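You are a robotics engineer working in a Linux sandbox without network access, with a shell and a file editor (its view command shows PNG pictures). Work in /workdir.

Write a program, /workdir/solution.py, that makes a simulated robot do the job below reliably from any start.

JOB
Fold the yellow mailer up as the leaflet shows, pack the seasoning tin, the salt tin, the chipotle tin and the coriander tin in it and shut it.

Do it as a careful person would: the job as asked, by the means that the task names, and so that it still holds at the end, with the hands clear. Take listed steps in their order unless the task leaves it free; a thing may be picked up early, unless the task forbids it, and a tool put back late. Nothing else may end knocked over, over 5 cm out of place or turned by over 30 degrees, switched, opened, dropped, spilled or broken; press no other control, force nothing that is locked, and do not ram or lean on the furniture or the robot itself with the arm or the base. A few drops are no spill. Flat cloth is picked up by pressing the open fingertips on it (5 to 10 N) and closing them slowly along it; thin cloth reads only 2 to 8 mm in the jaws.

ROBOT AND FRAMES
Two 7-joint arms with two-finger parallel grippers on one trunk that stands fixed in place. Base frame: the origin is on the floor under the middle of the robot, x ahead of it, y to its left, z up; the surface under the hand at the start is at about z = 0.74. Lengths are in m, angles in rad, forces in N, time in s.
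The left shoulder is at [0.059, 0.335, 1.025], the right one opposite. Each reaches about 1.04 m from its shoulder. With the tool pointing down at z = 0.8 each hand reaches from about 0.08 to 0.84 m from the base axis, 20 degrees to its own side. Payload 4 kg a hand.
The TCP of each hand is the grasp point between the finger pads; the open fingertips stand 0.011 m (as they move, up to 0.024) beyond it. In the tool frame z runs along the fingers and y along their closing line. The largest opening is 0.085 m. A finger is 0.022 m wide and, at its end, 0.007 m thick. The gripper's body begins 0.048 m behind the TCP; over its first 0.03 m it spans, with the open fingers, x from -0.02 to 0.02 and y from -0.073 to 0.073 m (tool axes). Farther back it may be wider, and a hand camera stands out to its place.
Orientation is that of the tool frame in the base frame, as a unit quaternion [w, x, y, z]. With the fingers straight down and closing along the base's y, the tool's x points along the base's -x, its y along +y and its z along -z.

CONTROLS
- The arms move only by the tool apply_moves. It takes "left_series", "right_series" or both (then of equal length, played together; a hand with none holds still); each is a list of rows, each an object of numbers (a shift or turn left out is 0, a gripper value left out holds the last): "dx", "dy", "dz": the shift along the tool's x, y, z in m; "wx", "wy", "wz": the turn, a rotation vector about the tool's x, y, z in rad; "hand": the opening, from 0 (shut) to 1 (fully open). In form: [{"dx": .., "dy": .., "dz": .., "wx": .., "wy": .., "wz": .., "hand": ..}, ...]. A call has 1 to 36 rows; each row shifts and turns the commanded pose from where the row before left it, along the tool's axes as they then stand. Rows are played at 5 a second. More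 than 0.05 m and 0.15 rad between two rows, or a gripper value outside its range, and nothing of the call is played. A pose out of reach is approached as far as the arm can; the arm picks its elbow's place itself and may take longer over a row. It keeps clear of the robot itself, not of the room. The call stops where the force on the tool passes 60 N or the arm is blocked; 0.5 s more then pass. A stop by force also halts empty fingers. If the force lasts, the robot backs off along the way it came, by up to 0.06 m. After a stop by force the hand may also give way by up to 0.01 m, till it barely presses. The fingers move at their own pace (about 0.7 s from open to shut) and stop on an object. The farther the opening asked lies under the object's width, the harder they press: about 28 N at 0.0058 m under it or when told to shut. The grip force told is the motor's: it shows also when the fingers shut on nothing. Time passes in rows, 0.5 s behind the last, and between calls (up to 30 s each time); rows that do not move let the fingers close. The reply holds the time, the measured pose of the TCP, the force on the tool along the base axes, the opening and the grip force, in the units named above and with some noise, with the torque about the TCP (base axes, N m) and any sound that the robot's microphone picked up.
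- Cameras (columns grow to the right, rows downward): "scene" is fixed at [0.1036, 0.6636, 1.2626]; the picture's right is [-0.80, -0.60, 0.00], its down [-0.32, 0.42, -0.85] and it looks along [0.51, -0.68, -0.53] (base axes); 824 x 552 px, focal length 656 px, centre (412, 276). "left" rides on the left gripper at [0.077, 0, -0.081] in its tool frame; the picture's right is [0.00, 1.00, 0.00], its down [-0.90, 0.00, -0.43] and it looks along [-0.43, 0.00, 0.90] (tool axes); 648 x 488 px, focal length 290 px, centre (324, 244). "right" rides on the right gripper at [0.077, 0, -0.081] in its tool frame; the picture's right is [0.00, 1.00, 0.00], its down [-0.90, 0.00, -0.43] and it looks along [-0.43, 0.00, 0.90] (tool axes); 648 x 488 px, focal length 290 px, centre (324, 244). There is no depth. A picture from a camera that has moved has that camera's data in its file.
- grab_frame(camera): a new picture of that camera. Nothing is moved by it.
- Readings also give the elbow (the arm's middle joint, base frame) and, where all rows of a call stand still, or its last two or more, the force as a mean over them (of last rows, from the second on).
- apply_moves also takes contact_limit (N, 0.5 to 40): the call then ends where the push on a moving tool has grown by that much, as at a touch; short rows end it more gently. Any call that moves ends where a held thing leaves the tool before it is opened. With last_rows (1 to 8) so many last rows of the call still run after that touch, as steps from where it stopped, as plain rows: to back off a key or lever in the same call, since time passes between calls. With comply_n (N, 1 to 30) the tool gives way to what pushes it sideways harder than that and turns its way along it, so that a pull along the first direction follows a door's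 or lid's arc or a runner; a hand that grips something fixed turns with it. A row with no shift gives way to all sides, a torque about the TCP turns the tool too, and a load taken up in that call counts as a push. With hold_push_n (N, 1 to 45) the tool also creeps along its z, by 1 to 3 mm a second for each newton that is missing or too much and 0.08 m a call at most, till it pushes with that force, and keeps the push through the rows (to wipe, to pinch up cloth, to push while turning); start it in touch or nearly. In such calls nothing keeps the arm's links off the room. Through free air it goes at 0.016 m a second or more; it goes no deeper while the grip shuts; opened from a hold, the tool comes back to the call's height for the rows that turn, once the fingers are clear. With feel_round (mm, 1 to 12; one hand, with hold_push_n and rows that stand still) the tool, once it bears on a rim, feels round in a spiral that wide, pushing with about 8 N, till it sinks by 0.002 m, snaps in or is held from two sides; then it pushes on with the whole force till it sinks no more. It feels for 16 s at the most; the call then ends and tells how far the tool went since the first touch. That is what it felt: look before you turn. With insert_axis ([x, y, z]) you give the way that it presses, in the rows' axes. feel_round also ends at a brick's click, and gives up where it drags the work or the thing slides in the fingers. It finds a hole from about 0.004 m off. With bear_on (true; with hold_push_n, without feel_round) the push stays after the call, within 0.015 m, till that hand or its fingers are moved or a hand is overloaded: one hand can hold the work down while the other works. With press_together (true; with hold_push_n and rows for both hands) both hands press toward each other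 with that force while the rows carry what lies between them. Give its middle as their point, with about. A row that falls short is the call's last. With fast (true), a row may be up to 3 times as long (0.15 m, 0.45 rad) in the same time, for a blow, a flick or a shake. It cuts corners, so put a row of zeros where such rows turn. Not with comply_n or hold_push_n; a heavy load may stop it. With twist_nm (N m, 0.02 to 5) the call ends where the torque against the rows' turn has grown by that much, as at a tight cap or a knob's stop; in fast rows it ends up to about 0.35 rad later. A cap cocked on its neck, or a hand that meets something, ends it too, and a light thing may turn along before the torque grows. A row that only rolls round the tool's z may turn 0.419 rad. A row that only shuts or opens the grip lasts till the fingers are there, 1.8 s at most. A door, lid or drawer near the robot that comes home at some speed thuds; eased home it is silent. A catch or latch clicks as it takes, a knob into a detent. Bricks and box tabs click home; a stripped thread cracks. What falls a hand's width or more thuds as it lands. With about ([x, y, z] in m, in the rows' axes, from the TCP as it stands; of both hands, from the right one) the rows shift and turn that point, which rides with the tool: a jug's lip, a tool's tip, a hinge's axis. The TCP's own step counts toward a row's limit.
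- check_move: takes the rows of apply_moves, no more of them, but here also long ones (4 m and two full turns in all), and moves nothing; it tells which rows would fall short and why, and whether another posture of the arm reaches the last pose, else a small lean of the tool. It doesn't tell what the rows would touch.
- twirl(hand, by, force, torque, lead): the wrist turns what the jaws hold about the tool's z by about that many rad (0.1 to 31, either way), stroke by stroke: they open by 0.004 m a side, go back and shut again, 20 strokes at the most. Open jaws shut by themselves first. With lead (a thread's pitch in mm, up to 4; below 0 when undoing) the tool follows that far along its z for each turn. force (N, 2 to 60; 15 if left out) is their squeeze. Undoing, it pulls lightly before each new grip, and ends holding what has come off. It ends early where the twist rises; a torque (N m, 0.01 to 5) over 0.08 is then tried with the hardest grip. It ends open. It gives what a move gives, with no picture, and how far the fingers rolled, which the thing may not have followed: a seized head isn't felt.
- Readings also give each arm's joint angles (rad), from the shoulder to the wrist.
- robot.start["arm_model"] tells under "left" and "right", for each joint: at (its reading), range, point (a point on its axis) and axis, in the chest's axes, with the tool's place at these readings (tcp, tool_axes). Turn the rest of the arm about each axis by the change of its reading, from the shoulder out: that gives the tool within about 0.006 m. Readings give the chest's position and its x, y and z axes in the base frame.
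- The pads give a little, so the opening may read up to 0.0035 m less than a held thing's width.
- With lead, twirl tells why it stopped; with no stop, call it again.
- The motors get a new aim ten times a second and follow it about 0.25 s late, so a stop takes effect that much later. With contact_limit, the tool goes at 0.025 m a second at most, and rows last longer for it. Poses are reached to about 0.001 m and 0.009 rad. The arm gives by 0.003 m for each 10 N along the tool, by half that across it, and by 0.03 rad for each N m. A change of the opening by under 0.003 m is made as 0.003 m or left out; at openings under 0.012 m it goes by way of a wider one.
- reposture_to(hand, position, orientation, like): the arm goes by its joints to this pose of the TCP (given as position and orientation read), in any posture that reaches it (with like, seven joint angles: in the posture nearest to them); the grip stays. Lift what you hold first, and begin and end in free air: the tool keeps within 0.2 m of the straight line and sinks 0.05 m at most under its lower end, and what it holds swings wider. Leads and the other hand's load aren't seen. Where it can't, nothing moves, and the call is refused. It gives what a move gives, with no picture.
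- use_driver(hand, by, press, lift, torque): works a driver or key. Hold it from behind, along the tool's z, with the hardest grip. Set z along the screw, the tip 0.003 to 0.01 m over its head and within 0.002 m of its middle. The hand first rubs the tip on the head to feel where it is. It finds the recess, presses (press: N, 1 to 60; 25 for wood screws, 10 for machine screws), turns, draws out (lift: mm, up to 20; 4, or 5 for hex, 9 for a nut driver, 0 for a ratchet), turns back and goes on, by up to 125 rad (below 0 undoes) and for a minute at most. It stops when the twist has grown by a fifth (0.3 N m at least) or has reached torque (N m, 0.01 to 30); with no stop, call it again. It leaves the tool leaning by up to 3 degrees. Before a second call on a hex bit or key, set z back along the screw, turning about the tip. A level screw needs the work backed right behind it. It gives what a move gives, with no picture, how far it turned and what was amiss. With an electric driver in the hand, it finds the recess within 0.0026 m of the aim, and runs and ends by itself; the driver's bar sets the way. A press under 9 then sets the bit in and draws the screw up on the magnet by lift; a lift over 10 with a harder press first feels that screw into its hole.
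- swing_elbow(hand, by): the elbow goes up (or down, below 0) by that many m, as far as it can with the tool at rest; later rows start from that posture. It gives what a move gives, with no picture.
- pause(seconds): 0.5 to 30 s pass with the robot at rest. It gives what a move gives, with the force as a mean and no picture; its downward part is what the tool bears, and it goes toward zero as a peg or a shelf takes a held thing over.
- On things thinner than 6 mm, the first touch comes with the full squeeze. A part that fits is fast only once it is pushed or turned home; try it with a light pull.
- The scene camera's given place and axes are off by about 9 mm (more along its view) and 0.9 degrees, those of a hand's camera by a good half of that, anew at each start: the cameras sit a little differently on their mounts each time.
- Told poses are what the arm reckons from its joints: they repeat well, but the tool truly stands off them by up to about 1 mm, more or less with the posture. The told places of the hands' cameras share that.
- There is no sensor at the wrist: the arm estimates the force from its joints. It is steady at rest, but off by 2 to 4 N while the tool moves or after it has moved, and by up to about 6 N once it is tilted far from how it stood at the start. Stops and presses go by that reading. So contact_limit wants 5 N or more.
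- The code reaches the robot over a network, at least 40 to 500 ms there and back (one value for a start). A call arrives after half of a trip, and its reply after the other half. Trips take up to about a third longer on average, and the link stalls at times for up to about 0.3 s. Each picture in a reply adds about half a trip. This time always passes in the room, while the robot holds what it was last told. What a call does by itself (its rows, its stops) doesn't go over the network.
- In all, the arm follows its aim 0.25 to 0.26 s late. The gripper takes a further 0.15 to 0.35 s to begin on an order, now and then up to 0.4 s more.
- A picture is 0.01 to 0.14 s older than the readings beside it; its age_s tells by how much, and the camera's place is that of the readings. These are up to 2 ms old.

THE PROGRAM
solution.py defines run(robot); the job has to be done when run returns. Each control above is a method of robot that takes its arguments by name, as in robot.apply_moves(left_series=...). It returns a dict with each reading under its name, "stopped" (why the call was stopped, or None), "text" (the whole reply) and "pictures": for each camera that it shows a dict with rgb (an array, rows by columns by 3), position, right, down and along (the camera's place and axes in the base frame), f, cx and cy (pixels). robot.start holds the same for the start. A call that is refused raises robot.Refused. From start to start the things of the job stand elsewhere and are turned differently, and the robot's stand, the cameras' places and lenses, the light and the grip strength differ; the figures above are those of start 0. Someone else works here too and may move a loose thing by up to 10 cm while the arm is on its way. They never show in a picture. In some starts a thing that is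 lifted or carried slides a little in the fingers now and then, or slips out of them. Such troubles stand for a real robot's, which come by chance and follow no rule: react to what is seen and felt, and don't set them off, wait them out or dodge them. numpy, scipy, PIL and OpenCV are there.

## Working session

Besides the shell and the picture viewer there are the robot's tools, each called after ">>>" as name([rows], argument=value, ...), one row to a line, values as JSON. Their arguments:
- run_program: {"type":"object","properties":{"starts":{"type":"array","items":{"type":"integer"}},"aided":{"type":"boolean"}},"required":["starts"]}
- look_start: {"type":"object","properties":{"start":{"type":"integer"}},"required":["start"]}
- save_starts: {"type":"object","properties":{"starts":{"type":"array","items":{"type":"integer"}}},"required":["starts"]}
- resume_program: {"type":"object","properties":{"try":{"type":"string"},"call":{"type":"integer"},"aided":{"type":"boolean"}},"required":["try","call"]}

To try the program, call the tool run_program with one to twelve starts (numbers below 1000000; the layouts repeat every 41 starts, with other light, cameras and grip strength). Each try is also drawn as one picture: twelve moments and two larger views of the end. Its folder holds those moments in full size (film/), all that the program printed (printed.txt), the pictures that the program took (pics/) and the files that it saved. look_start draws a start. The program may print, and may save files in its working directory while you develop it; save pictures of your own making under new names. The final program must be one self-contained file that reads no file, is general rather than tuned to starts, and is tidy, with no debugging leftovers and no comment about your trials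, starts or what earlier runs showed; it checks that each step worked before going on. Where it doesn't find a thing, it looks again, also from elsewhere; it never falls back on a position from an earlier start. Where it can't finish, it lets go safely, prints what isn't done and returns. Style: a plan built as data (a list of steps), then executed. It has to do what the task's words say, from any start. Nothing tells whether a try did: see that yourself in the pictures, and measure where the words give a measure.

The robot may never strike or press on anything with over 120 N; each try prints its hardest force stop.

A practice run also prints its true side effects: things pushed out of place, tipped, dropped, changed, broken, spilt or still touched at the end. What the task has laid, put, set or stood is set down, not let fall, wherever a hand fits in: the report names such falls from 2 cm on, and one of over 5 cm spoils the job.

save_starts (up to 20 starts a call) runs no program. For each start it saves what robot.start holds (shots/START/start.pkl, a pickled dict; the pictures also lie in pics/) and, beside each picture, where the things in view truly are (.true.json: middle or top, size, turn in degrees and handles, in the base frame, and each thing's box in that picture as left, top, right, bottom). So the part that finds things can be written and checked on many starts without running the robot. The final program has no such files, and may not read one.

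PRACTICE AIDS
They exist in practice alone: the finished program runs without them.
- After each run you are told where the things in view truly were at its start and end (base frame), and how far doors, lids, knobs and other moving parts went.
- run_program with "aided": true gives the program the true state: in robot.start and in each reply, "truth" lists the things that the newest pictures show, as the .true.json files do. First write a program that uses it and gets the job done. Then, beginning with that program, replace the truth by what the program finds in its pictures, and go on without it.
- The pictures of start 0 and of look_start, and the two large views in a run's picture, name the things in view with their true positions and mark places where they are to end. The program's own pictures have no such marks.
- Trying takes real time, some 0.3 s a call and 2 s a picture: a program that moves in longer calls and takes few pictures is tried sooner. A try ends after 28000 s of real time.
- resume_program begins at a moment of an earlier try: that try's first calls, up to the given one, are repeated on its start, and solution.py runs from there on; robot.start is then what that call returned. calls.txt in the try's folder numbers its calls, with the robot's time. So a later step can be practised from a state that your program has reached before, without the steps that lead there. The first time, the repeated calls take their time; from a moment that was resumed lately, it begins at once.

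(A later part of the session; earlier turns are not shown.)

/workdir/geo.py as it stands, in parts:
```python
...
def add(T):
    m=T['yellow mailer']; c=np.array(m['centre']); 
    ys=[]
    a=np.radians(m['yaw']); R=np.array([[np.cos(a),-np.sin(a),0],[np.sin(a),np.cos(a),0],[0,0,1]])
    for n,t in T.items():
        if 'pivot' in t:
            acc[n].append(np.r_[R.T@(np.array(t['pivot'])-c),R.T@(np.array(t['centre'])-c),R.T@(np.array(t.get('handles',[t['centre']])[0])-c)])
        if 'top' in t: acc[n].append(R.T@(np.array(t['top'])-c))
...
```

View /workdir/pics/rect.png

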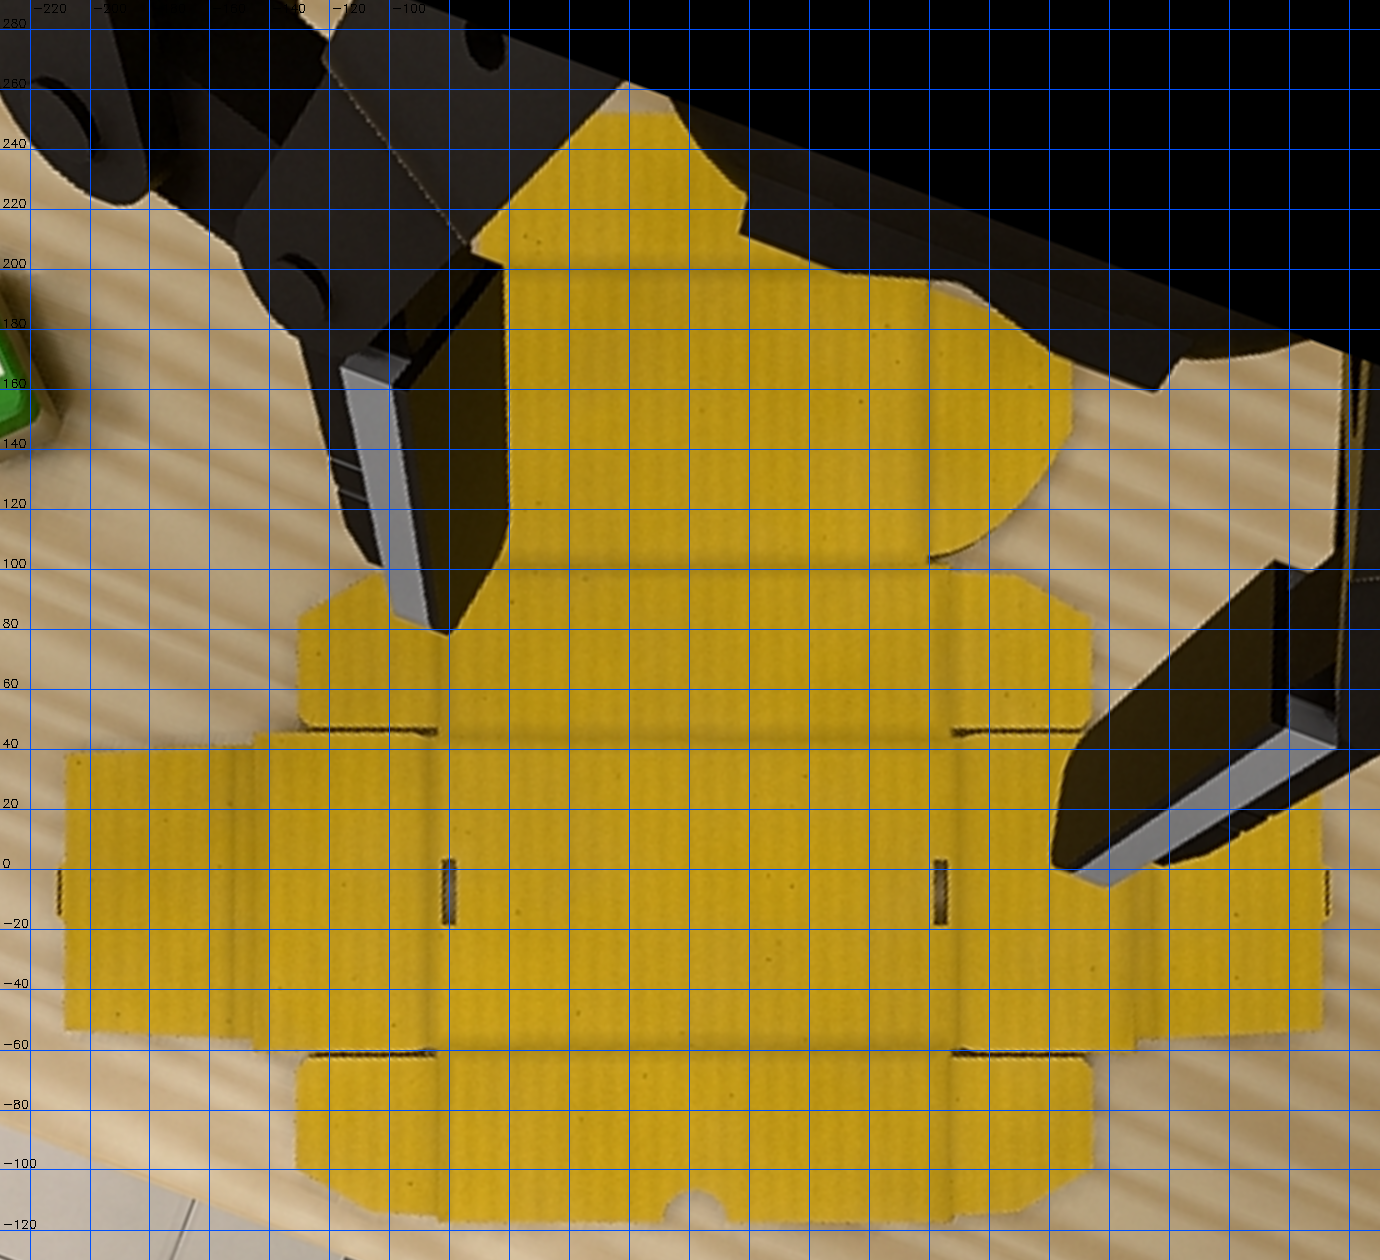

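```bash
cd /workdir; pip list 2>/dev/null | head -30
cat > dev.py <<'E'
import numpy as np, json
from scipy.spatial.transform import Rotation as Ro
def R_of(q): return Ro.from_quat([q[1],q[2],q[3],q[0]]).as_matrix()
def rot(v): return Ro.from_rotvec(v).as_matrix()
Rx=lambda d:rot([np.radians(d),0,0])
Ry=lambda d:rot([0,np.radians(d),0])
Rz=lambda d:rot([0,0,np.radians(d)])
D=np.diag([-1.,1,-1])
V=lambda *a:np.array(a,float)
def tipz(gap):
    y=0.037-(0.0854-gap)/2
    return 0.011+np.sqrt(0.0575**2-y*y)-0.044
class A:
    def __init__(s,robot):
        s.r=robot; s.last=robot.start
        if 'left_position' not in s.last: s.last=robot.pause(seconds=0.5)
        s.cmd={h:s.pose(h) for h in ('left','right')}
        s.hand={h:round(s.last[h+'_finger_gap']/0.085,2) for h in ('left','right')}
        s.T={}
    def pose(s,h): return np.array(s.last[h+'_position']),R_of(s.last[h+'_orientation'])
    def sync(s,h): s.cmd[h]=s.pose(h)
    def play(s,paths,step=0.04,ang=0.13,quiet=False,**kw):
        """paths: hand -> list of (tcp, R, hand or None), equal lengths"""
        hs=list(paths); n=len(paths[hs[0]]); rows={h:[] for h in hs}
        cur={h:s.cmd[h] for h in hs}
        for k in range(n):
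            m=1
            for h in hs:
                p,R,g=paths[h][k]; p0,R0=cur[h]
                m=max(m,np.ceil(np.linalg.norm(p-p0)/step-1e-6),np.ceil(np.linalg.norm(Ro.from_matrix(R0.T@R).as_rotvec())/ang-1e-6))
            m=int(m)
            for h in hs:
                p,R,g=paths[h][k]; p0,R0=cur[h]; w=Ro.from_matrix(R0.T@R).as_rotvec()/m; Rc=R0
                for i in range(m):
                    d=Rc.T@(p-p0)/m
                    row=dict(dx=d[0],dy=d[1],dz=d[2],wx=w[0],wy=w[1],wz=w[2])
                    if g is not None: row['hand']=s.hand[h]+(g-s.hand[h])*(i+1)/m if kw.get('ramp') else g
                    rows[h].append({a:float(b) for a,b in row.items()}); Rc=Rc@rot(w)
                if g is not None: s.hand[h]=g
                cur[h]=(p,R)
        kw.pop('ramp',None)
        N=len(rows[hs[0]])
        for i in range(0,N,36):
            s.last=s.r.apply_moves(**{h+'_series':rows[h][i:i+36] for h in hs},**kw)
            if s.last['stopped']:
                for h in hs: s.sync(h)
                break
        else:
            s.cmd.update(cur)
        if 'hold_push_n' in kw:
            for h in hs: s.sync(h)
        if not quiet: s.show(hs)
        return s.last['stopped']
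    def show(s,hs=('left','right')):
        L=s.last; extra=[l for l in L['text'].split('\n') if not l.startswith(('left_','right_','chest','time')) and 'joints allow' not in l]
        print(f"t={L['time']:.1f}",' | '.join(f"{h[0]} p={np.round(s.pose(h)[0]*1000,1)} err={np.round((s.pose(h)[0]-s.cmd[h][0])*1000,1)} F={L[h+'_force']} gap={L[h+'_finger_gap']}" for h in hs),extra or '')
    def go(s,h,p,R,g=None,**kw): return s.play({h:[(p,R,g)]},**kw)
    def tip(s,h,p,R,g=None):
        gg=s.hand[h] if g is None else g
        return (p-R[:,2]*tipz(gg*0.085),R,g)
    def grip(s,h,g): return s.play({h:[(*s.cmd[h],g)]})
    def look(s,cam='scene',keys=None):
        r=s.r.grab_frame(camera=cam)
        T={t['name'].replace('yellow mailer ','').replace('yellow ',''):t for t in r.get('truth',[])}
        s.T.update(T)
        m=T.get('mailer',{})
        print('   look',cam,m.get('centre'),m.get('yaw'),m.get('tilt'),{n:t['now'] for n,t in T.items() if 'now' in t and abs(t['now'])>0.5})
        return r
    def frame(s):
        m=s.T['mailer']; return V(m['centre'][0],m['centre'][1],0.74),Rz(m['yaw'])
E
cat > solution.py <<'E'
import sys; sys.path.insert(0,'/workdir')
from dev import *
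def run(robot):
    a=A(robot)
    # photograph the left gripper with the right camera
    Rr=Rx(64.6)@Rz(-90)@D
    Rr=Rx(115.4-50)@Rz(-90)@D
    a.go('right',V(0.5,-0.12,1.06),Rr)
    a.go('left',V(0.5,0.12,0.93),D,1)
    a.look('right')
    a.go('left',V(0.5,0.12,0.93),Rz(90)@D,1)
    a.look('right')
    a.grip('left',0)
    a.look('right')
    a.go('left',V(0.5,0.12,0.93),D,0)
    a.look('right')
    print(a.last['text'])
    a.go('right',V(0.45,-0.25,1.0),D,0)
    # touch table
    a.go('left',V(0.70,0.22,0.80),D,0)
    a.go('left',V(0.70,0.22,0.77),D,0)
    a.go('left',V(0.70,0.22,0.755),D,step=0.002,contact_limit=6)
    print(a.last['text'])
    a.last=robot.pause(seconds=0.5); a.show()
    for i in range(4):
        a.go('left',a.cmd['left'][0]-V(0,0,0.001),D)
    for i in range(8):
        a.go('left',a.cmd['left'][0]+V(0,0,0.001),D)
    a.go('left',V(0.70,0.22,0.85),D,0)
E
```

```text
(no output)
```

>>> run_program(starts=[0], aided=true)

```text
start 0: the program ran to its end; ended at 44 s after 27 calls; force stops 0; side effects: none; picture: runs/005_start0/film.png
truly, at the start (base frame, m): yellow mailer middle [0.487, 0.023, 0.741], turned -69.0 degrees; seasoning tin middle [0.431, 0.333, 0.749], turned -157.0 degrees; yellow mailer inside top [0.491, 0.025, 0.743], turned -69.0 degrees; salt tin middle [0.565, 0.308, 0.749], turned 136.0 degrees; chipotle tin middle [0.502, -0.334, 0.749], turned -171.0 degrees; coriander tin middle [0.654, -0.383, 0.749], turned -150.0 degrees; yellow mailer right inner wall middle [0.552, -0.146, 0.741], turned to -0.0 degrees (shut 90.0, open 0.0); yellow mailer right wall top middle [0.54, -0.117, 0.741], turned to -0.0 degrees (shut 90.0, open 0.0); yellow mailer right front ear middle [0.451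, -0.105, 0.741], turned to -0.0 degrees (shut 90.0, open 0.0); yellow mailer right outer wall middle [0.529, -0.086, 0.741], turned to -0.0 degrees (shut 90.0, open 0.0); yellow mailer right back ear middle [0.599, -0.049, 0.741], turned to 0.0 degrees (shut 90.0, open 0.0); yellow mailer left back ear middle [0.523, 0.152, 0.741], turned to 0.0 degrees (shut 90.0, open 0.0); yellow mailer left wall top middle [0.434, 0.163, 0.741], turned to -0.0 degrees (shut 90.0, open 0.0); yellow mailer left outer wall middle [0.445, 0.133, 0.741], turned to -0.0 degrees (shut 90.0, open 0.0); yellow mailer left inner wall middle [0.423, 0.193, 0.741], turned to -0.0 degrees (shut 90.0, open 0.0); yellow mailer left lid wing middle [0.601, 0.172, 0.741], turned to 0.0 degrees (shut 90.0, open 0.0)
truly, at the end (base frame, m): yellow mailer middle [0.487, 0.023, 0.741], turned -69.0 degrees; seasoning tin middle [0.431, 0.333, 0.749], turned -157.0 degrees; yellow mailer inside top [0.491, 0.025, 0.743], turned -69.0 degrees; salt tin middle [0.565, 0.308, 0.749], turned 136.0 degrees; chipotle tin middle [0.502, -0.334, 0.749], turned -171.0 degrees; coriander tin middle [0.654, -0.383, 0.749], turned -150.0 degrees; yellow mailer left lid wing middle [0.601, 0.172, 0.741], turned to 0.0 degrees (shut 90.0, open 0.0); yellow mailer tuck flap middle [0.706, 0.107, 0.741], turned to -0.0 degrees (shut 90.0, open 0.0); yellow mailer lid middle [0.636, 0.08, 0.741], turned to -0.0 degrees (shut 90.0, open 0.0); yellow mailer left back ear middle [0.523, 0.152, 0.741], turned to 0.0 degrees (shut 90.0, open 0.0); yellow mailer back wall middle [0.562, 0.052, 0.741], turned to -0.0 degrees (shut 90.0, open 0.0); yellow mailer right lid wing middle [0.671, -0.011, 0.741], turned to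 0.0 degrees (shut 90.0, open 0.0); yellow mailer left outer wall middle [0.445, 0.133, 0.741], turned to -0.0 degrees (shut 90.0, open 0.0); yellow mailer left wall top middle [0.434, 0.163, 0.741], turned to -0.0 degrees (shut 90.0, open 0.0); yellow mailer right front ear middle [0.451, -0.105, 0.741], turned to -0.0 degrees (shut 90.0, open 0.0); yellow mailer right inner wall middle [0.552, -0.146, 0.741], turned to -0.0 degrees (shut 90.0, open 0.0)
truly, parts that move: yellow mailer right inner wall turns from 90 (shut) to 0 (open) degrees: -0 at the start, -0 to -0 on the way, -0 at the end; yellow mailer right wall top turns from 90 (shut) to 0 (open) degrees: -0 at the start, -0 to -0 on the way, -0 at the end; yellow mailer right front ear turns from 90 (shut) to 0 (open) degrees: -0 at the start, -0 to -0 on the way, -0 at the end; yellow mailer right outer wall turns from 90 (shut) to 0 (open) degrees: -0 at the start, -0 to -0 on the way, -0 at the end; yellow mailer right back ear turns from 90 (shut) to 0 (open) degrees: 0 at the start, 0 to 0 on the way, 0 at the end; yellow mailer left back ear turns from 90 (shut) to 0 (open) degrees: 0 at the start, 0 to 0 on the way, 0 at the end; yellow mailer left wall top turns from 90 (shut) to 0 (open) degrees: -0 at the start, -0 to -0 on the way, -0 at the end; yellow mailer left outer wall turns from 90 (shut) to 0 (open) degrees: -0 at the start, -0 to -0 on the way, -0 at the end
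9.7] err=[ 1.4  0.2 -0.3] F=[1.5, -2.3, 2.3] gap=0.0 
t=25.1 l p=[700.5 220.1 768.8] err=[ 0.5  0.1 -1.2] F=[1.6, -2.5, 1.5] gap=0.0 
t=27.3 l p=[700.6 219.9 763.8] err=[0. 0. 0.] F=[1.7, -2.0, 3.0] gap=0.0 ["stopped in row 6 (left hand): the force on the tool changed by as much as was asked; the commanded pose now lies on the row's line, as far along as the tool got"]
time: 27.3
left_position: [0.7006, 0.2199, 0.7638]
left_orientation: [0.0, -0.001, 1.0, 0.0]
left_force: [1.7, -2.0, 3.0]
left_moment: [0.44, 0.23, -0.07]
left_finger_gap: 0.0
left_grasp_force: 22.9
left_joint angles: [-0.031, 1.152, -0.532, 0.958, 0.534, 1.148, 2.697]
left_elbow: [0.443, 0.348, 1.1991]
right_position: [0.4499, -0.25, 1.0004]
right_orientation: [-0.002, 0.001, 1.0, 0.002]
right_force: [1.5, -0.7, 0.7]
right_moment: [0.22, 0.16, -0.19]
right_finger_gap: 0.0
right_grasp_force: 21.0
right_joint angles: [-0.51, 0.433, -1.011, 1.682, 0.38, 1.243, 2.557]
right_elbow: [0.2058, -0.421, 1.409]
left joints allow a turn about the tool's z of: [0.524, -6.283]
chest position: [0.0, 0.0001, 1.0246]
chest axes: [[1.0, 0.0, 0.0], [0.0, 1.0, 0.0], [0.0, 0.0, 1.0]]
stopped in row 6 (left hand): the force on the tool changed by as much as was asked; the commanded pose now lies on the row's line, as far along as the tool got
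t=28.8 l p=[700.8 219.7 763.8] err=[ 0.2 -0.2  0. ] F=[2.1, -2.1, 2.2] gap=0.0 | r p=[ 450.  -250.  1000.4] err=[0.  0.  0.4] F=[1.5, -0.6, 0.7] gap=0.0 
t=29.9 l p=[700.8 219.8 763.8] err=[ 0.2 -0.1  1. ] F=[1.5, -1.9, 3.9] gap=0.0 
t=31.1 l p=[700.9 219.8 763.8] err=[ 0.3 -0.1  2. ] F=[1.0, -2.0, 6.0] gap=0.0 
t=32.2 l p=[700.9 219.8 763.8] err=[ 0.3 -0.1  3. ] F=[0.4, -1.6, 7.7] gap=0.0 
t=33.3 l p=[700.9 219.8 763.8] err=[ 0.3 -0.1  4. ] F=[-0.3, -1.5, 9.1] gap=0.0 
t=34.5 l p=[700.9 219.8 763.8] err=[ 0.3 -0.1  3. ] F=[0.3, -1.7, 7.7] gap=0.0 
t=35.6 l p=[700.9 219.8 763.8] err=[ 0.3 -0.1  2. ] F=[1.0, -1.8, 6.3] gap=0.0 
t=36.8 l p=[700.9 219.8 763.8] err=[ 0.3 -0.1  1. ] F=[1.9, -1.9, 4.8] gap=0.0 
t=37.9 l p=[700.9 219.8 763.8] err=[ 0.3 -0.1  0. ] F=[2.6, -2.5, 3.0] gap=0.0 
t=39.0 l p=[700.9 219.9 764.8] err=[0.3 0.  0. ] F=[2.0, -2.3, 1.5] gap=0.0 
t=40.2 l p=[700.9 219.6 766. ] err=[ 0.3 -0.3  0.2] F=[0.9, -2.4, 1.8] gap=0.0 
t=41.3 l p=[700.8 219.7 766.9] err=[ 0.2 -0.2  0.1] F=[0.9, -3.8, 0.6] gap=0.0 
t=42.4 l p=[700.8 219.8 768. ] err=[ 0.2 -0.1  0.2] F=[0.3, -3.1, 0.2] gap=0.0 
t=44.0 l p=[699.8 218.8 850.4] err=[-0.2 -1.2  0.4] F=[2.6, -2.1, 1.0] gap=0.0
```

```bash
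cd /workdir; d=$(ls -d runs/* | tail -1); cat $d/printed.txt; ls $d/pics/*.png
```

```text
t=3.8 r p=[ 499.6 -120.6 1059.9] err=[-0.4 -0.6 -0.1] F=[-1.1, -2.3, -1.4] gap=0.0851 
t=5.5 l p=[500.5 119.6 929.1] err=[ 0.5 -0.4 -0.9] F=[0.1, -2.0, 2.0] gap=0.0851 
   look right [0.487, 0.023, 0.741] -69.0 0 {}
t=9.7 l p=[500.6 119.3 930.2] err=[ 0.6 -0.7  0.2] F=[-0.3, -2.3, 2.1] gap=0.0851 
   look right [0.487, 0.023, 0.741] -69.0 0 {}
t=12.7 l p=[500.5 119.3 929.8] err=[ 0.5 -0.7 -0.2] F=[-0.4, -2.4, 2.0] gap=0.0 
   look right [0.487, 0.023, 0.741] -69.0 0 {}
t=16.9 l p=[500.4 119.4 929.5] err=[ 0.4 -0.6 -0.5] F=[1.1, -1.3, 1.5] gap=0.0 
   look right [0.487, 0.023, 0.741] -69.0 0 {}
time: 16.9
left_position: [0.5004, 0.1194, 0.9295]
left_orientation: [0.001, 0.001, 1.0, 0.0]
left_force: [1.1, -1.3, 1.5]
left_moment: [0.32, 0.14, -0.07]
left_finger_gap: 0.0
left_grasp_force: 22.6
left_joint angles: [0.052, 0.618, -0.644, 1.525, 0.396, 1.131, 2.365]
left_elbow: [0.3, 0.324, 1.3702]
right_position: [0.4998, -0.1204, 1.0598]
right_orientation: [-0.38, 0.596, 0.596, 0.381]
right_force: [-1.4, -2.3, -1.4]
right_moment: [0.45, -0.19, -0.21]
right_finger_gap: 0.0851
right_grasp_force: 0.0
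right_joint angles: [-0.763, 0.731, -0.977, 1.74, -0.677, 0.979, 1.922]
right_elbow: [0.2548, -0.528, 1.3412]
left joints allow a turn about the tool's z of: [1.222, -6.283]
chest position: [0.0, 0.0001, 1.0246]
chest axes: [[1.0, 0.0, 0.0], [0.0, 1.0, 0.0], [0.0, 0.0, 1.0]]
t=21.5 r p=[ 449.8 -250.5 1000.2] err=[-0.2 -0.5  0.2] F=[1.3, -0.1, 0.6] gap=0.0 
t=23.8 l p=[701.4 220.2 799.7] err=[ 1.4  0.2 -0.3] F=[1.5, -2.3, 2.3] gap=0.0 
t=25.1 l p=[700.5 220.1 768.8] err=[ 0.5  0.1 -1.2] F=[1.6, -2.5, 1.5] gap=0.0 
t=27.3 l p=[700.6 219.9 763.8] err=[0. 0. 0.] F=[1.7, -2.0, 3.0] gap=0.0 ["stopped in row 6 (left hand): the force on the tool changed by as much as was asked; the commanded pose now lies on the row's line, as far along as the tool got"]
time: 27.3
left_position: [0.7006, 0.2199, 0.7638]
left_orientation: [0.0, -0.001, 1.0, 0.0]
left_force: [1.7, -2.0, 3.0]
left_moment: [0.44, 0.23, -0.07]
left_finger_gap: 0.0
left_grasp_force: 22.9
left_joint angles: [-0.031, 1.152, -0.532, 0.958, 0.534, 1.148, 2.697]
left_elbow: [0.443, 0.348, 1.1991]
right_position: [0.4499, -0.25, 1.0004]
right_orientation: [-0.002, 0.001, 1.0, 0.002]
right_force: [1.5, -0.7, 0.7]
right_moment: [0.22, 0.16, -0.19]
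right_finger_gap: 0.0
right_grasp_force: 21.0
right_joint angles: [-0.51, 0.433, -1.011, 1.682, 0.38, 1.243, 2.557]
right_elbow: [0.2058, -0.421, 1.409]
left joints allow a turn about the tool's z of: [0.524, -6.283]
chest position: [0.0, 0.0001, 1.0246]
chest axes: [[1.0, 0.0, 0.0], [0.0, 1.0, 0.0], [0.0, 0.0, 1.0]]
stopped in row 6 (left hand): the force on the tool changed by as much as was asked; the commanded pose now lies on the row's line, as far along as the tool got
t=28.8 l p=[700.8 219.7 763.8] err=[ 0.2 -0.2  0. ] F=[2.1, -2.1, 2.2] gap=0.0 | r p=[ 450.  -250.  1000.4] err=[0.  0.  0.4] F=[1.5, -0.6, 0.7] gap=0.0 
t=29.9 l p=[700.8 219.8 763.8] err=[ 0.2 -0.1  1. ] F=[1.5, -1.9, 3.9] gap=0.0 
t=31.1 l p=[700.9 219.8 763.8] err=[ 0.3 -0.1  2. ] F=[1.0, -2.0, 6.0] gap=0.0 
t=32.2 l p=[700.9 219.8 763.8] err=[ 0.3 -0.1  3. ] F=[0.4, -1.6, 7.7] gap=0.0 
t=33.3 l p=[700.9 219.8 763.8] err=[ 0.3 -0.1  4. ] F=[-0.3, -1.5, 9.1] gap=0.0 
t=34.5 l p=[700.9 219.8 763.8] err=[ 0.3 -0.1  3. ] F=[0.3, -1.7, 7.7] gap=0.0 
t=35.6 l p=[700.9 219.8 763.8] err=[ 0.3 -0.1  2. ] F=[1.0, -1.8, 6.3] gap=0.0 
t=36.8 l p=[700.9 219.8 763.8] err=[ 0.3 -0.1  1. ] F=[1.9, -1.9, 4.8] gap=0.0 
t=37.9 l p=[700.9 219.8 763.8] err=[ 0.3 -0.1  0. ] F=[2.6, -2.5, 3.0] gap=0.0 
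t=39.0 l p=[700.9 219.9 764.8] err=[0.3 0.  0. ] F=[2.0, -2.3, 1.5] gap=0.0 
t=40.2 l p=[700.9 219.6 766. ] err=[ 0.3 -0.3  0.2] F=[0.9, -2.4, 1.8] gap=0.0 
t=41.3 l p=[700.8 219.7 766.9] err=[ 0.2 -0.2  0.1] F=[0.9, -3.8, 0.6] gap=0.0 
t=42.4 l p=[700.8 219.8 768. ] err=[ 0.2 -0.1  0.2] F=[0.3, -3.1, 0.2] gap=0.0 
t=44.0 l p=[699.8 218.8 850.4] err=[-0.2 -1.2  0.4] F=[2.6, -2.1, 1.0] gap=0.0 
runs/005_start0/pics/000_left.png
runs/005_start0/pics/000_right.png
runs/005_start0/pics/000_scene.png
runs/005_start0/pics/004_right.png
runs/005_start0/pics/006_right.png
runs/005_start0/pics/009_right.png
runs/005_start0/pics/011_right.png
```

```bash
cd /workdir; cat > mont.py <<'E'
import sys,glob
from PIL import Image
# usage: mont.py [pattern] [cols] [scale] [slice] ; newest run
d=sorted(glob.glob('runs/*'))[-1]
pat=sys.argv[1] if len(sys.argv)>1 else 'pics/*.png'
if pat.startswith('runs'): f=sorted(glob.glob(pat))
else: f=[x for x in sorted(glob.glob(d+'/'+pat)) if '/000_' not in x]
cols=int(sys.argv[2]) if len(sys.argv)>2 else 3
sc=float(sys.argv[3]) if len(sys.argv)>3 else 1
if len(sys.argv)>4: f=eval('f['+sys.argv[4]+']')
w,h=int(648*sc),int(488*sc)
W=Image.new('RGB',(w*cols,h*((len(f)+cols-1)//cols)))
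for i,n in enumerate(f):
    im=Image.open(n); im.thumbnail((w,h)) if sc<=1 else None
    W.paste(im,(w*(i%cols),h*(i//cols)))
W.save('pics/m.png'); print(len(f))
E
python3 mont.py 'pics/*.png' 2
```

```text
4
```

View /workdir/pics/m.png

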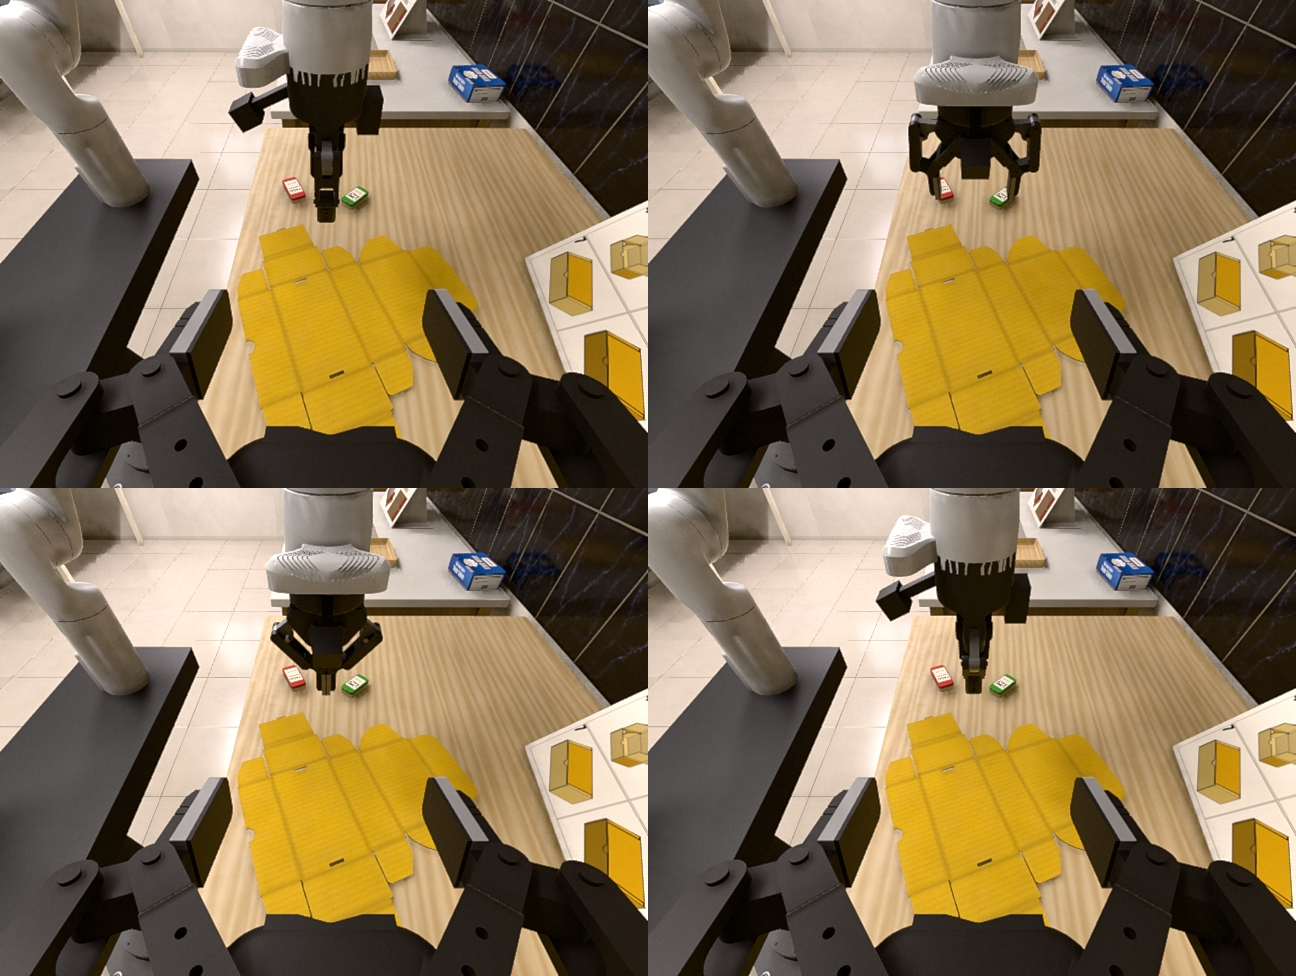

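```bash
cd /workdir; cat >> dev.py <<'E'
import builtins
_log=open('log.txt','w',buffering=1)
def print(*a): builtins.print(*a,file=_log)
def tool(yaw,lean_dir=0,lean=0):
    """fingers down, turned by yaw; the body leans toward heading lean_dir"""
    return Rz(lean_dir)@Ry(lean)@Rz(yaw-lean_dir)@D
E
cat > L <<'E'
#!/bin/bash
d=$(ls -d /workdir/runs/* | tail -1); echo $d; cat $d/log.txt | cut -c1-${1:-260}; tail -5 $d/printed.txt | cut -c1-300
E
chmod +x L
cat > solution.py <<'E'
import sys; sys.path.insert(0,'/workdir')
from dev import *
def run(robot):
    a=A(robot)
    Rr=Rx(115.4)@Rz(-90)@D
    a.go('left',V(0.5,0.12,0.97),D,1)
    cam=V(0.077,0,-0.081)
    a.go('right',V(0.5,0.12-0.19,0.97+0.02)-Rr@cam,Rr)
    a.look('right')
    a.go('left',V(0.5,0.12,0.97),Rz(90)@D,1)
    a.go('left',V(0.5,0.12,0.97),Rz(180)@D,1)
    a.go('left',V(0.5,0.12,0.97),Rz(270)@D,1)
    a.look('right')
    a.grip('left',0)
    a.look('right')
    a.go('left',V(0.5,0.12,0.97),Rz(180)@D,0)
    a.look('right')
    a.go('right',V(0.45,-0.25,1.0),D,0)
    a.go('left',V(0.5,0.12,0.97),Rz(90)@D,0)
    a.look('scene')
    o,M=a.frame()
    P=lambda x,y,z:o+M@V(x,y,z)/1000
    RL=M@tool(90,170,25); RR=M@tool(90,0,0)
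    a.play({'left':[a.tip('left',P(-45,10,40),RL)],'right':[a.tip('right',P(50,-130,40),RR)]})
    a.play({'left':[a.tip('left',P(-45,10,-1),RL)],'right':[a.tip('right',P(50,-130,1),RR)]},step=0.01)
    a.look('right')
    def arc(t,L=55,drop=1):
        t=np.radians(t); return a.tip('right',P(50,-51.4-L*np.cos(t)-11,max(0.5,1.4+L*np.sin(t)-drop)),RR)
    a.play({'right':[arc(0)]},step=0.004)
    a.look('right')
    a.play({'right':[arc(t,55,1+t/10) for t in (3,6,10,15,20)]})
    a.look('right')
    for top in (45,90,120):
        a.play({'right':[arc(t,52,5) for t in np.linspace(25,top,8)]})
        a.look('right')
        a.play({'right':[arc(t,52,5) for t in np.linspace(top,10,8)]})
        a.look('right')
    robot.pause(seconds=10)
    a.look('right')
    a.look('scene')
E
```

```text
(no output)
```

>>> run_program(starts=[0], aided=true)

```text
start 0: the program ran to its end; ended at 77 s after 36 calls; force stops 0; side effects: gift is still touched; picture: runs/006_start0/film.png
truly, at the start (base frame, m): yellow mailer middle [0.487, 0.023, 0.741], turned -69.0 degrees; seasoning tin middle [0.431, 0.333, 0.749], turned -157.0 degrees; yellow mailer inside top [0.491, 0.025, 0.743], turned -69.0 degrees; salt tin middle [0.565, 0.308, 0.749], turned 136.0 degrees; chipotle tin middle [0.502, -0.334, 0.749], turned -171.0 degrees; coriander tin middle [0.654, -0.383, 0.749], turned -150.0 degrees; yellow mailer right inner wall middle [0.552, -0.146, 0.741], turned to -0.0 degrees (shut 90.0, open 0.0); yellow mailer right wall top middle [0.54, -0.117, 0.741], turned to -0.0 degrees (shut 90.0, open 0.0); yellow mailer right front ear middle [0.451, -0.105, 0.741], turned to -0.0 degrees (shut 90.0, open 0.0); yellow mailer right outer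 wall middle [0.529, -0.086, 0.741], turned to -0.0 degrees (shut 90.0, open 0.0); yellow mailer right back ear middle [0.599, -0.049, 0.741], turned to 0.0 degrees (shut 90.0, open 0.0); yellow mailer left back ear middle [0.523, 0.152, 0.741], turned to 0.0 degrees (shut 90.0, open 0.0); yellow mailer left wall top middle [0.434, 0.163, 0.741], turned to -0.0 degrees (shut 90.0, open 0.0); yellow mailer left outer wall middle [0.445, 0.133, 0.741], turned to -0.0 degrees (shut 90.0, open 0.0); yellow mailer left inner wall middle [0.423, 0.193, 0.741], turned to -0.0 degrees (shut 90.0, open 0.0); yellow mailer left lid wing middle [0.601, 0.172, 0.741], turned to 0.0 degrees (shut 90.0, open 0.0)
truly, at the end (base frame, m): yellow mailer middle [0.488, 0.023, 0.741], turned -68.0 degrees; seasoning tin middle [0.431, 0.333, 0.749], turned -157.0 degrees; yellow mailer inside top [0.492, 0.025, 0.743], turned -68.0 degrees; salt tin middle [0.565, 0.308, 0.749], turned 136.0 degrees; coriander tin middle [0.654, -0.383, 0.749], turned -150.0 degrees; yellow mailer front wall middle [0.414, -0.006, 0.742], turned to 1.1 degrees (shut 90.0, open 0.0); yellow mailer left outer wall middle [0.445, 0.132, 0.742], turned to 0.0 degrees (shut 90.0, open 0.0); yellow mailer right front ear middle [0.454, -0.106, 0.742], turned to 0.0 degrees (shut 90.0, open 0.0); yellow mailer left back ear middle [0.523, 0.152, 0.742], turned to 0.0 degrees (shut 90.0, open 0.0); yellow mailer back wall middle [0.563, 0.053, 0.741], turned to 0.0 degrees (shut 90.0, open 0.0); yellow mailer left wall top middle [0.433, 0.162, 0.742], turned to -0.0 degrees (shut 90.0, open 0.0); yellow mailer left front ear middle [0.375, 0.094, 0.742], turned to 0.0 degrees (shut 90.0, open 0.0); yellow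 mailer left inner wall middle [0.422, 0.192, 0.742], turned to -0.0 degrees (shut 90.0, open 0.0); yellow mailer right outer wall middle [0.532, -0.086, 0.741], turned to -0.0 degrees (shut 90.0, open 0.0); yellow mailer left lid wing middle [0.601, 0.173, 0.742], turned to 0.0 degrees (shut 90.0, open 0.0); yellow mailer right wall top middle [0.543, -0.116, 0.741], turned to -0.0 degrees (shut 90.0, open 0.0)
truly, parts that move: yellow mailer right inner wall turns from 90 (shut) to 0 (open) degrees: -0 at the start, -0 to -0 on the way, -0 at the end; yellow mailer right wall top turns from 90 (shut) to 0 (open) degrees: -0 at the start, -0 to -0 on the way, -0 at the end; yellow mailer right front ear turns from 90 (shut) to 0 (open) degrees: -0 at the start, -0 to -0 on the way, 0 at the end; yellow mailer right outer wall turns from 90 (shut) to 0 (open) degrees: -0 at the start, -0 to -0 on the way, -0 at the end; yellow mailer right back ear turns from 90 (shut) to 0 (open) degrees: 0 at the start, 0 to 0 on the way, 0 at the end; yellow mailer left back ear turns from 90 (shut) to 0 (open) degrees: 0 at the start, 0 to 0 on the way, 0 at the end; yellow mailer left wall top turns from 90 (shut) to 0 (open) degrees: -0 at the start, -0 to -0 on the way, -0 at the end; yellow mailer left outer wall turns from 90 (shut) to 0 (open) degrees: -0 at the start, -0 to -0 on the way, 0 at the end
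```

```bash
cd /workdir; ./L; python3 mont.py 'pics/*.png' 4 0.7
```

```text
/workdir/runs/006_start0
t=1.4 l p=[500.2 119.8 969.3] err=[ 0.2 -0.2 -0.7] F=[0.7, -1.7, 0.5] gap=0.0851 
t=6.1 r p=[500.4  35.3 955.4] err=[ 0.4 -0.9  0.2] F=[0.5, -2.4, -1.2] gap=0.0851 
   look right [0.487, 0.023, 0.741] -69.0 0 {}
t=10.3 l p=[500.4 119.7 970. ] err=[ 0.4 -0.3  0. ] F=[0.4, -2.4, 1.3] gap=0.0851 
t=13.8 l p=[500.1 119.6 969.9] err=[ 0.1 -0.4 -0.1] F=[-0.6, -2.6, 1.9] gap=0.0851 
t=17.4 l p=[500.  119.5 969.7] err=[ 0.  -0.5 -0.3] F=[0.6, -3.1, 1.2] gap=0.0851 
   look right [0.487, 0.023, 0.741] -69.0 0 {}
t=20.4 l p=[500.  119.6 969.8] err=[ 0.  -0.4 -0.2] F=[0.5, -3.2, 1.4] gap=0.0 
   look right [0.487, 0.023, 0.741] -69.0 0 {}
t=24.6 l p=[500.6 119.9 969.9] err=[ 0.6 -0.1 -0.1] F=[0.6, -3.4, 1.4] gap=0.0 
   look right [0.487, 0.023, 0.741] -69.0 0 {}
t=30.0 r p=[ 450.  -250.4  999.9] err=[ 0.  -0.4 -0.1] F=[0.5, 0.6, 0.1] gap=0.0 
t=33.5 l p=[500.2 119.6 969.7] err=[ 0.2 -0.4 -0.3] F=[0.5, -2.7, 2.0] gap=0.0 
   look scene [0.487, 0.023, 0.741] -69.0 0 {}
t=37.2 l p=[478.1  78.5 801.8] err=[-0.2 -0.1 -0.1] F=[2.5, -2.7, 2.3] gap=0.0 | r p=[383.7 -69.9 803. ] err=[ 0.1  0.4 -1.2] F=[1.0, -0.7, -0.5] gap=0.0 
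t=39.2 l p=[478.4  78.8 765.6] err=[0.1 0.2 4.7] F=[0.2, -0.7, 13.1] gap=0.0 | r p=[383.4 -70.  764.1] err=[-0.2  0.3 -1.1] F=[0.7, 0.2, 0.7] gap=0.0 
   look right [0.487, 0.023, 0.741] -69.0 0 {}
t=41.6 r p=[393.8 -66.4 764.1] err=[-1.5 -0.6 -0.6] F=[-1.9, -1.7, 0.8] gap=0.0 
   look right [0.488, 0.023, 0.741] -69.0 0 {}
t=44.2 r p=[397.9 -64.4 781.2] err=[-0.5  0.2 -0.2] F=[0.9, 0.3, -0.9] gap=0.0 
   look right [0.488, 0.023, 0.741] -68.0 0 {'front wall': 1.1}
t=47.4 r p=[412.2 -59.2 797.3] err=[-0.1  0.  -0.1] F=[0.3, 0.0, 0.3] gap=0.0 
   look right [0.488, 0.023, 0.741] -68.0 0 {'front wall': 1.1}
t=50.6 r p=[398.3 -64.3 769.3] err=[-0.6  0.1 -0.3] F=[0.3, -0.1, 0.5] gap=0.0 
   look right [0.488, 0.023, 0.741] -68.0 0 {'front wall': 1.1}
t=53.8 r p=[446.4 -46.  812.2] err=[-0.3  0.  -0.4] F=[-0.1, -0.1, 0.2] gap=0.0 
   look right [0.488, 0.023, 0.741] -68.0 0 {'front wall': 1.1}
t=57.0 r p=[398.5 -64.3 769.2] err=[-0.4  0.1 -0.4] F=[0.7, -0.7, 0.4] gap=0.0 
   look right [0.488, 0.023, 0.741] -68.0 0 {'front wall': 1.1}
t=60.4 r p=[470.5 -36.2 804.7] err=[-0.4  0.5 -1. ] F=[0.6, 0.0, 0.4] gap=0.0 
   look right [0.488, 0.023, 0.741] -68.0 0 {'front wall': 1.1}
t=63.6 r p=[398.3 -64.4 768.7] err=[-0.6 -0.  -0.9] F=[0.2, 0.0, -0.1] gap=0.0 
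   look right [0.488, 0.023, 0.741] -68.0 0 {'front wall': 1.1}
   look right [0.488, 0.023, 0.741] -68.0 0 {'front wall': 1.1}
   look scene [0.488, 0.023, 0.741] -68.0 0 {'front wall': 1.1}
16
```

View /workdir/pics/m.png

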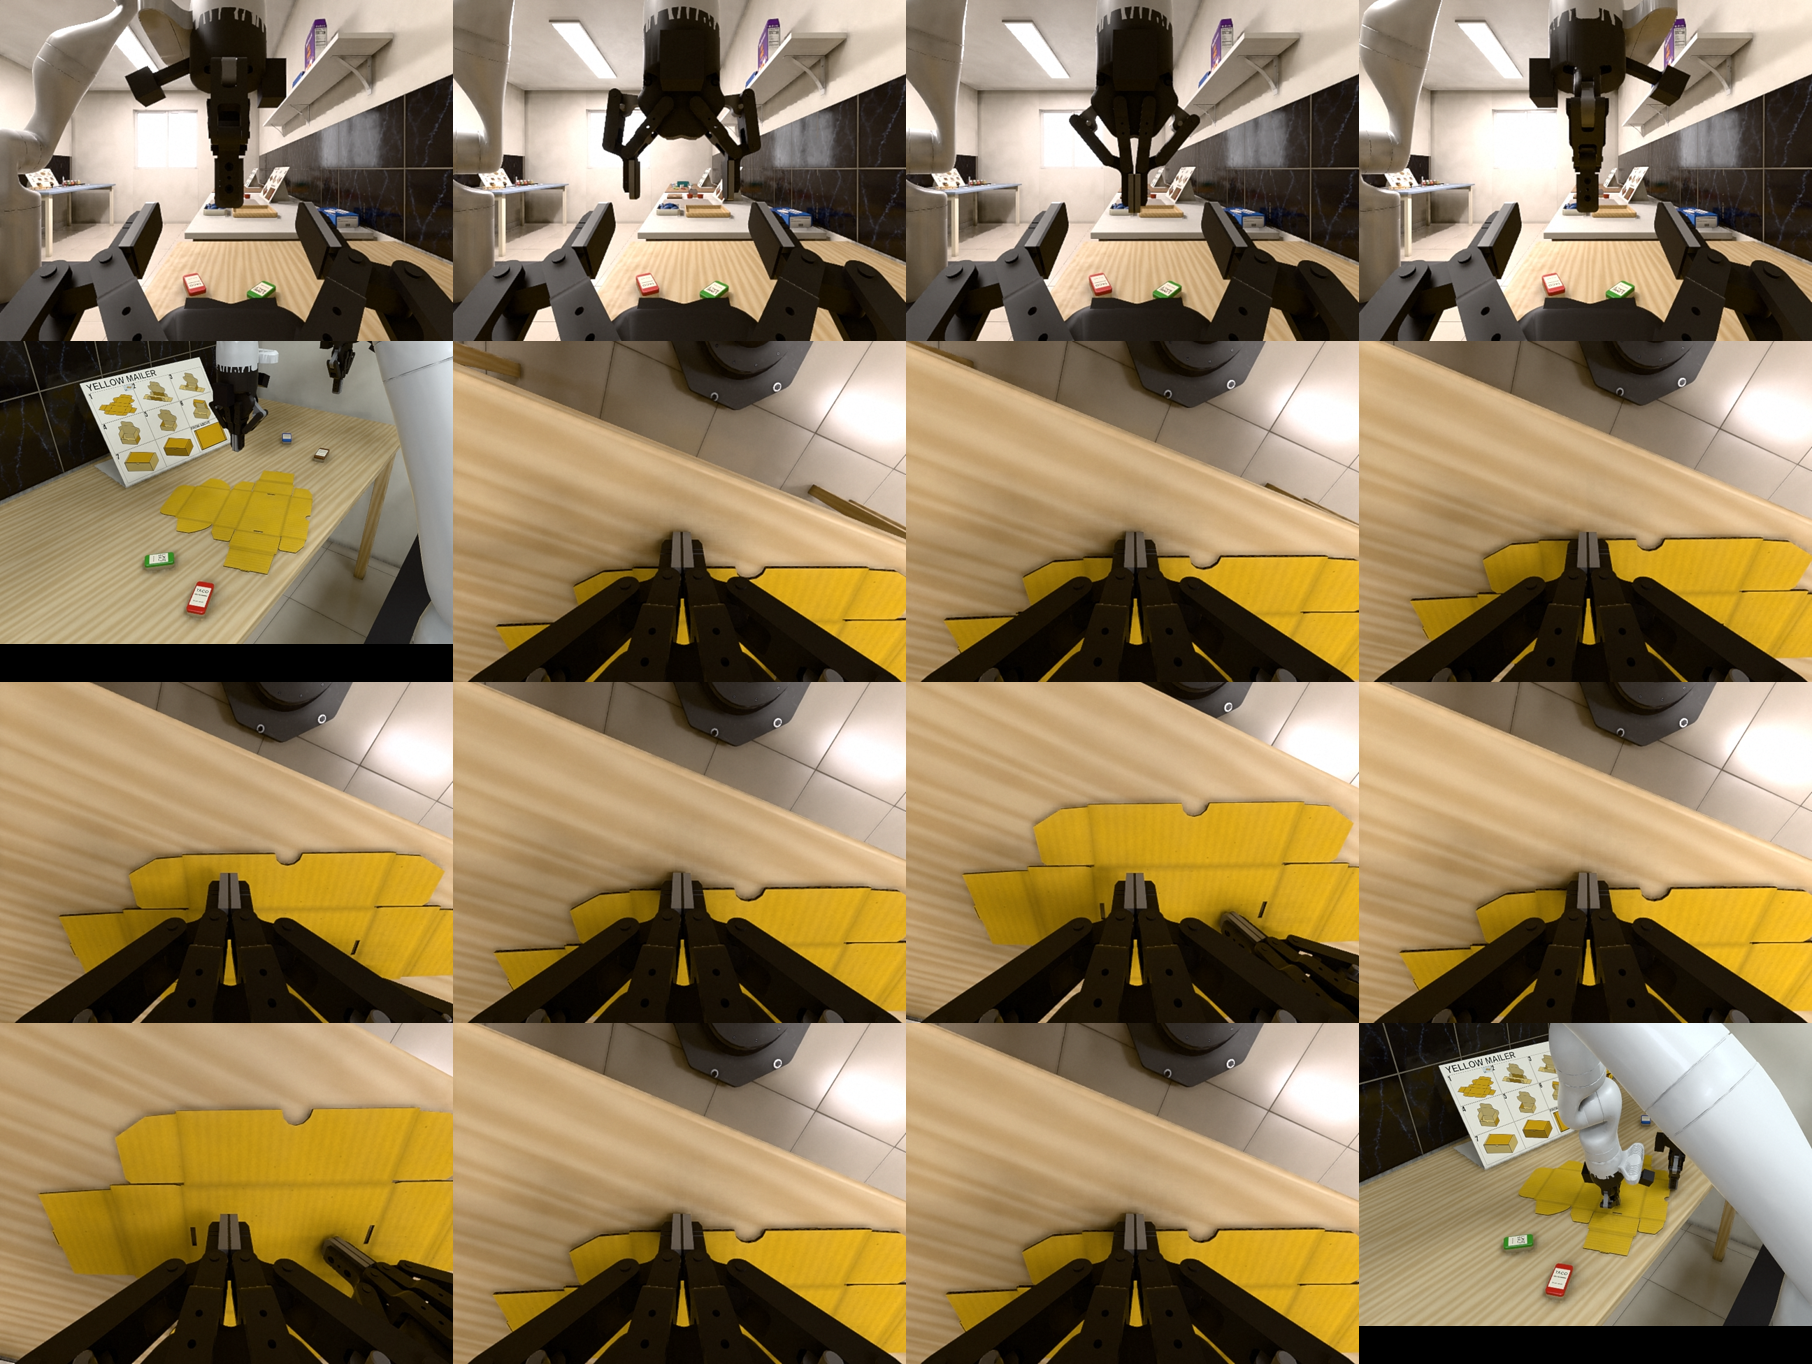

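```bash
cd /workdir; cat > g2.py <<'E'
import json,glob,numpy as np,cv2
f=sorted(glob.glob('runs/006_start0/pics/*_right.png'))[1:5]
outs=[]
for png in (f[1],f[2],f[3]):
    j=json.load(open(png[:-4]+'.json')); im=cv2.imread(png)
    S=3000
    u,v=np.meshgrid(np.arange(-.1,.1,1/S),np.arange(.13,-.03,-1/S))
    P=np.stack([0.5+u,0.1196+u*0,0.9698+v],-1)-j['position']
    d=P@j['along']
    o=cv2.remap(im,(j['cx']+j['f']*(P@j['right'])/d-0.5).astype('f4'),(j['cy']+j['f']*(P@j['down'])/d-0.5).astype('f4'),cv2.INTER_CUBIC)
    o=(255*(o/255.)**0.5).astype('u1')
    for x in np.arange(-.1,.1,.01):
        px=int((x+.1)*S); cv2.line(o,(px,0),(px,o.shape[0]),(255,80,0),1); cv2.putText(o,str(round(x*1000)),(px+2,12),0,.35,(0,0,255))
    for y in np.arange(-.03,.13,.01):
        py=int((.13-y)*S); cv2.line(o,(0,py),(o.shape[1],py),(255,80,0),1); cv2.putText(o,str(round(y*1000)),(2,py-2),0,.35,(0,0,255))
    outs.append(o)
cv2.imwrite('pics/m.png',np.hstack(outs))
E
python3 g2.py
cat > solution.py <<'E'
import sys; sys.path.insert(0,'/workdir')
from dev import *
def run(robot):
    a=A(robot)
    a.look('scene')
    o,M=a.frame()
    P=lambda x,y,z:o+M@V(x,y,z)/1000
    RL=M@tool(270,90,30); RR=M@tool(90,0,0)
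    RL=M@tool(90,90,30)
    a.play({'left':[a.tip('left',P(10,30,80),RL,1)],'right':[a.tip('right',P(30,-130,40),RR,0)]})
    a.play({'left':[a.tip('left',P(10,30,1),RL)],'right':[a.tip('right',P(30,-130,1),RR)]},step=0.01)
    a.look('right')
    def arc(t,L=55,drop=1):
        t=np.radians(t); return a.tip('right',P(30,-51.4-L*np.cos(t)-11,max(0.5,1.4+L*np.sin(t)-drop)),RR)
    a.play({'right':[arc(0,54)]},step=0.004)
    a.look('right')
    for t in (3,6,10,15,20):
        a.play({'right':[arc(t,54,1+t/10)]})
        a.look('right')
    for top in (45,90,120):
        a.play({'right':[arc(t,52,5) for t in np.linspace(25,top,8)]})
        a.look('right')
        a.play({'right':[arc(t,52,5) for t in np.linspace(top,10,8)]})
        a.look('right')
    robot.pause(seconds=10)
    a.look('right')
E
```

```text
(no output)
```

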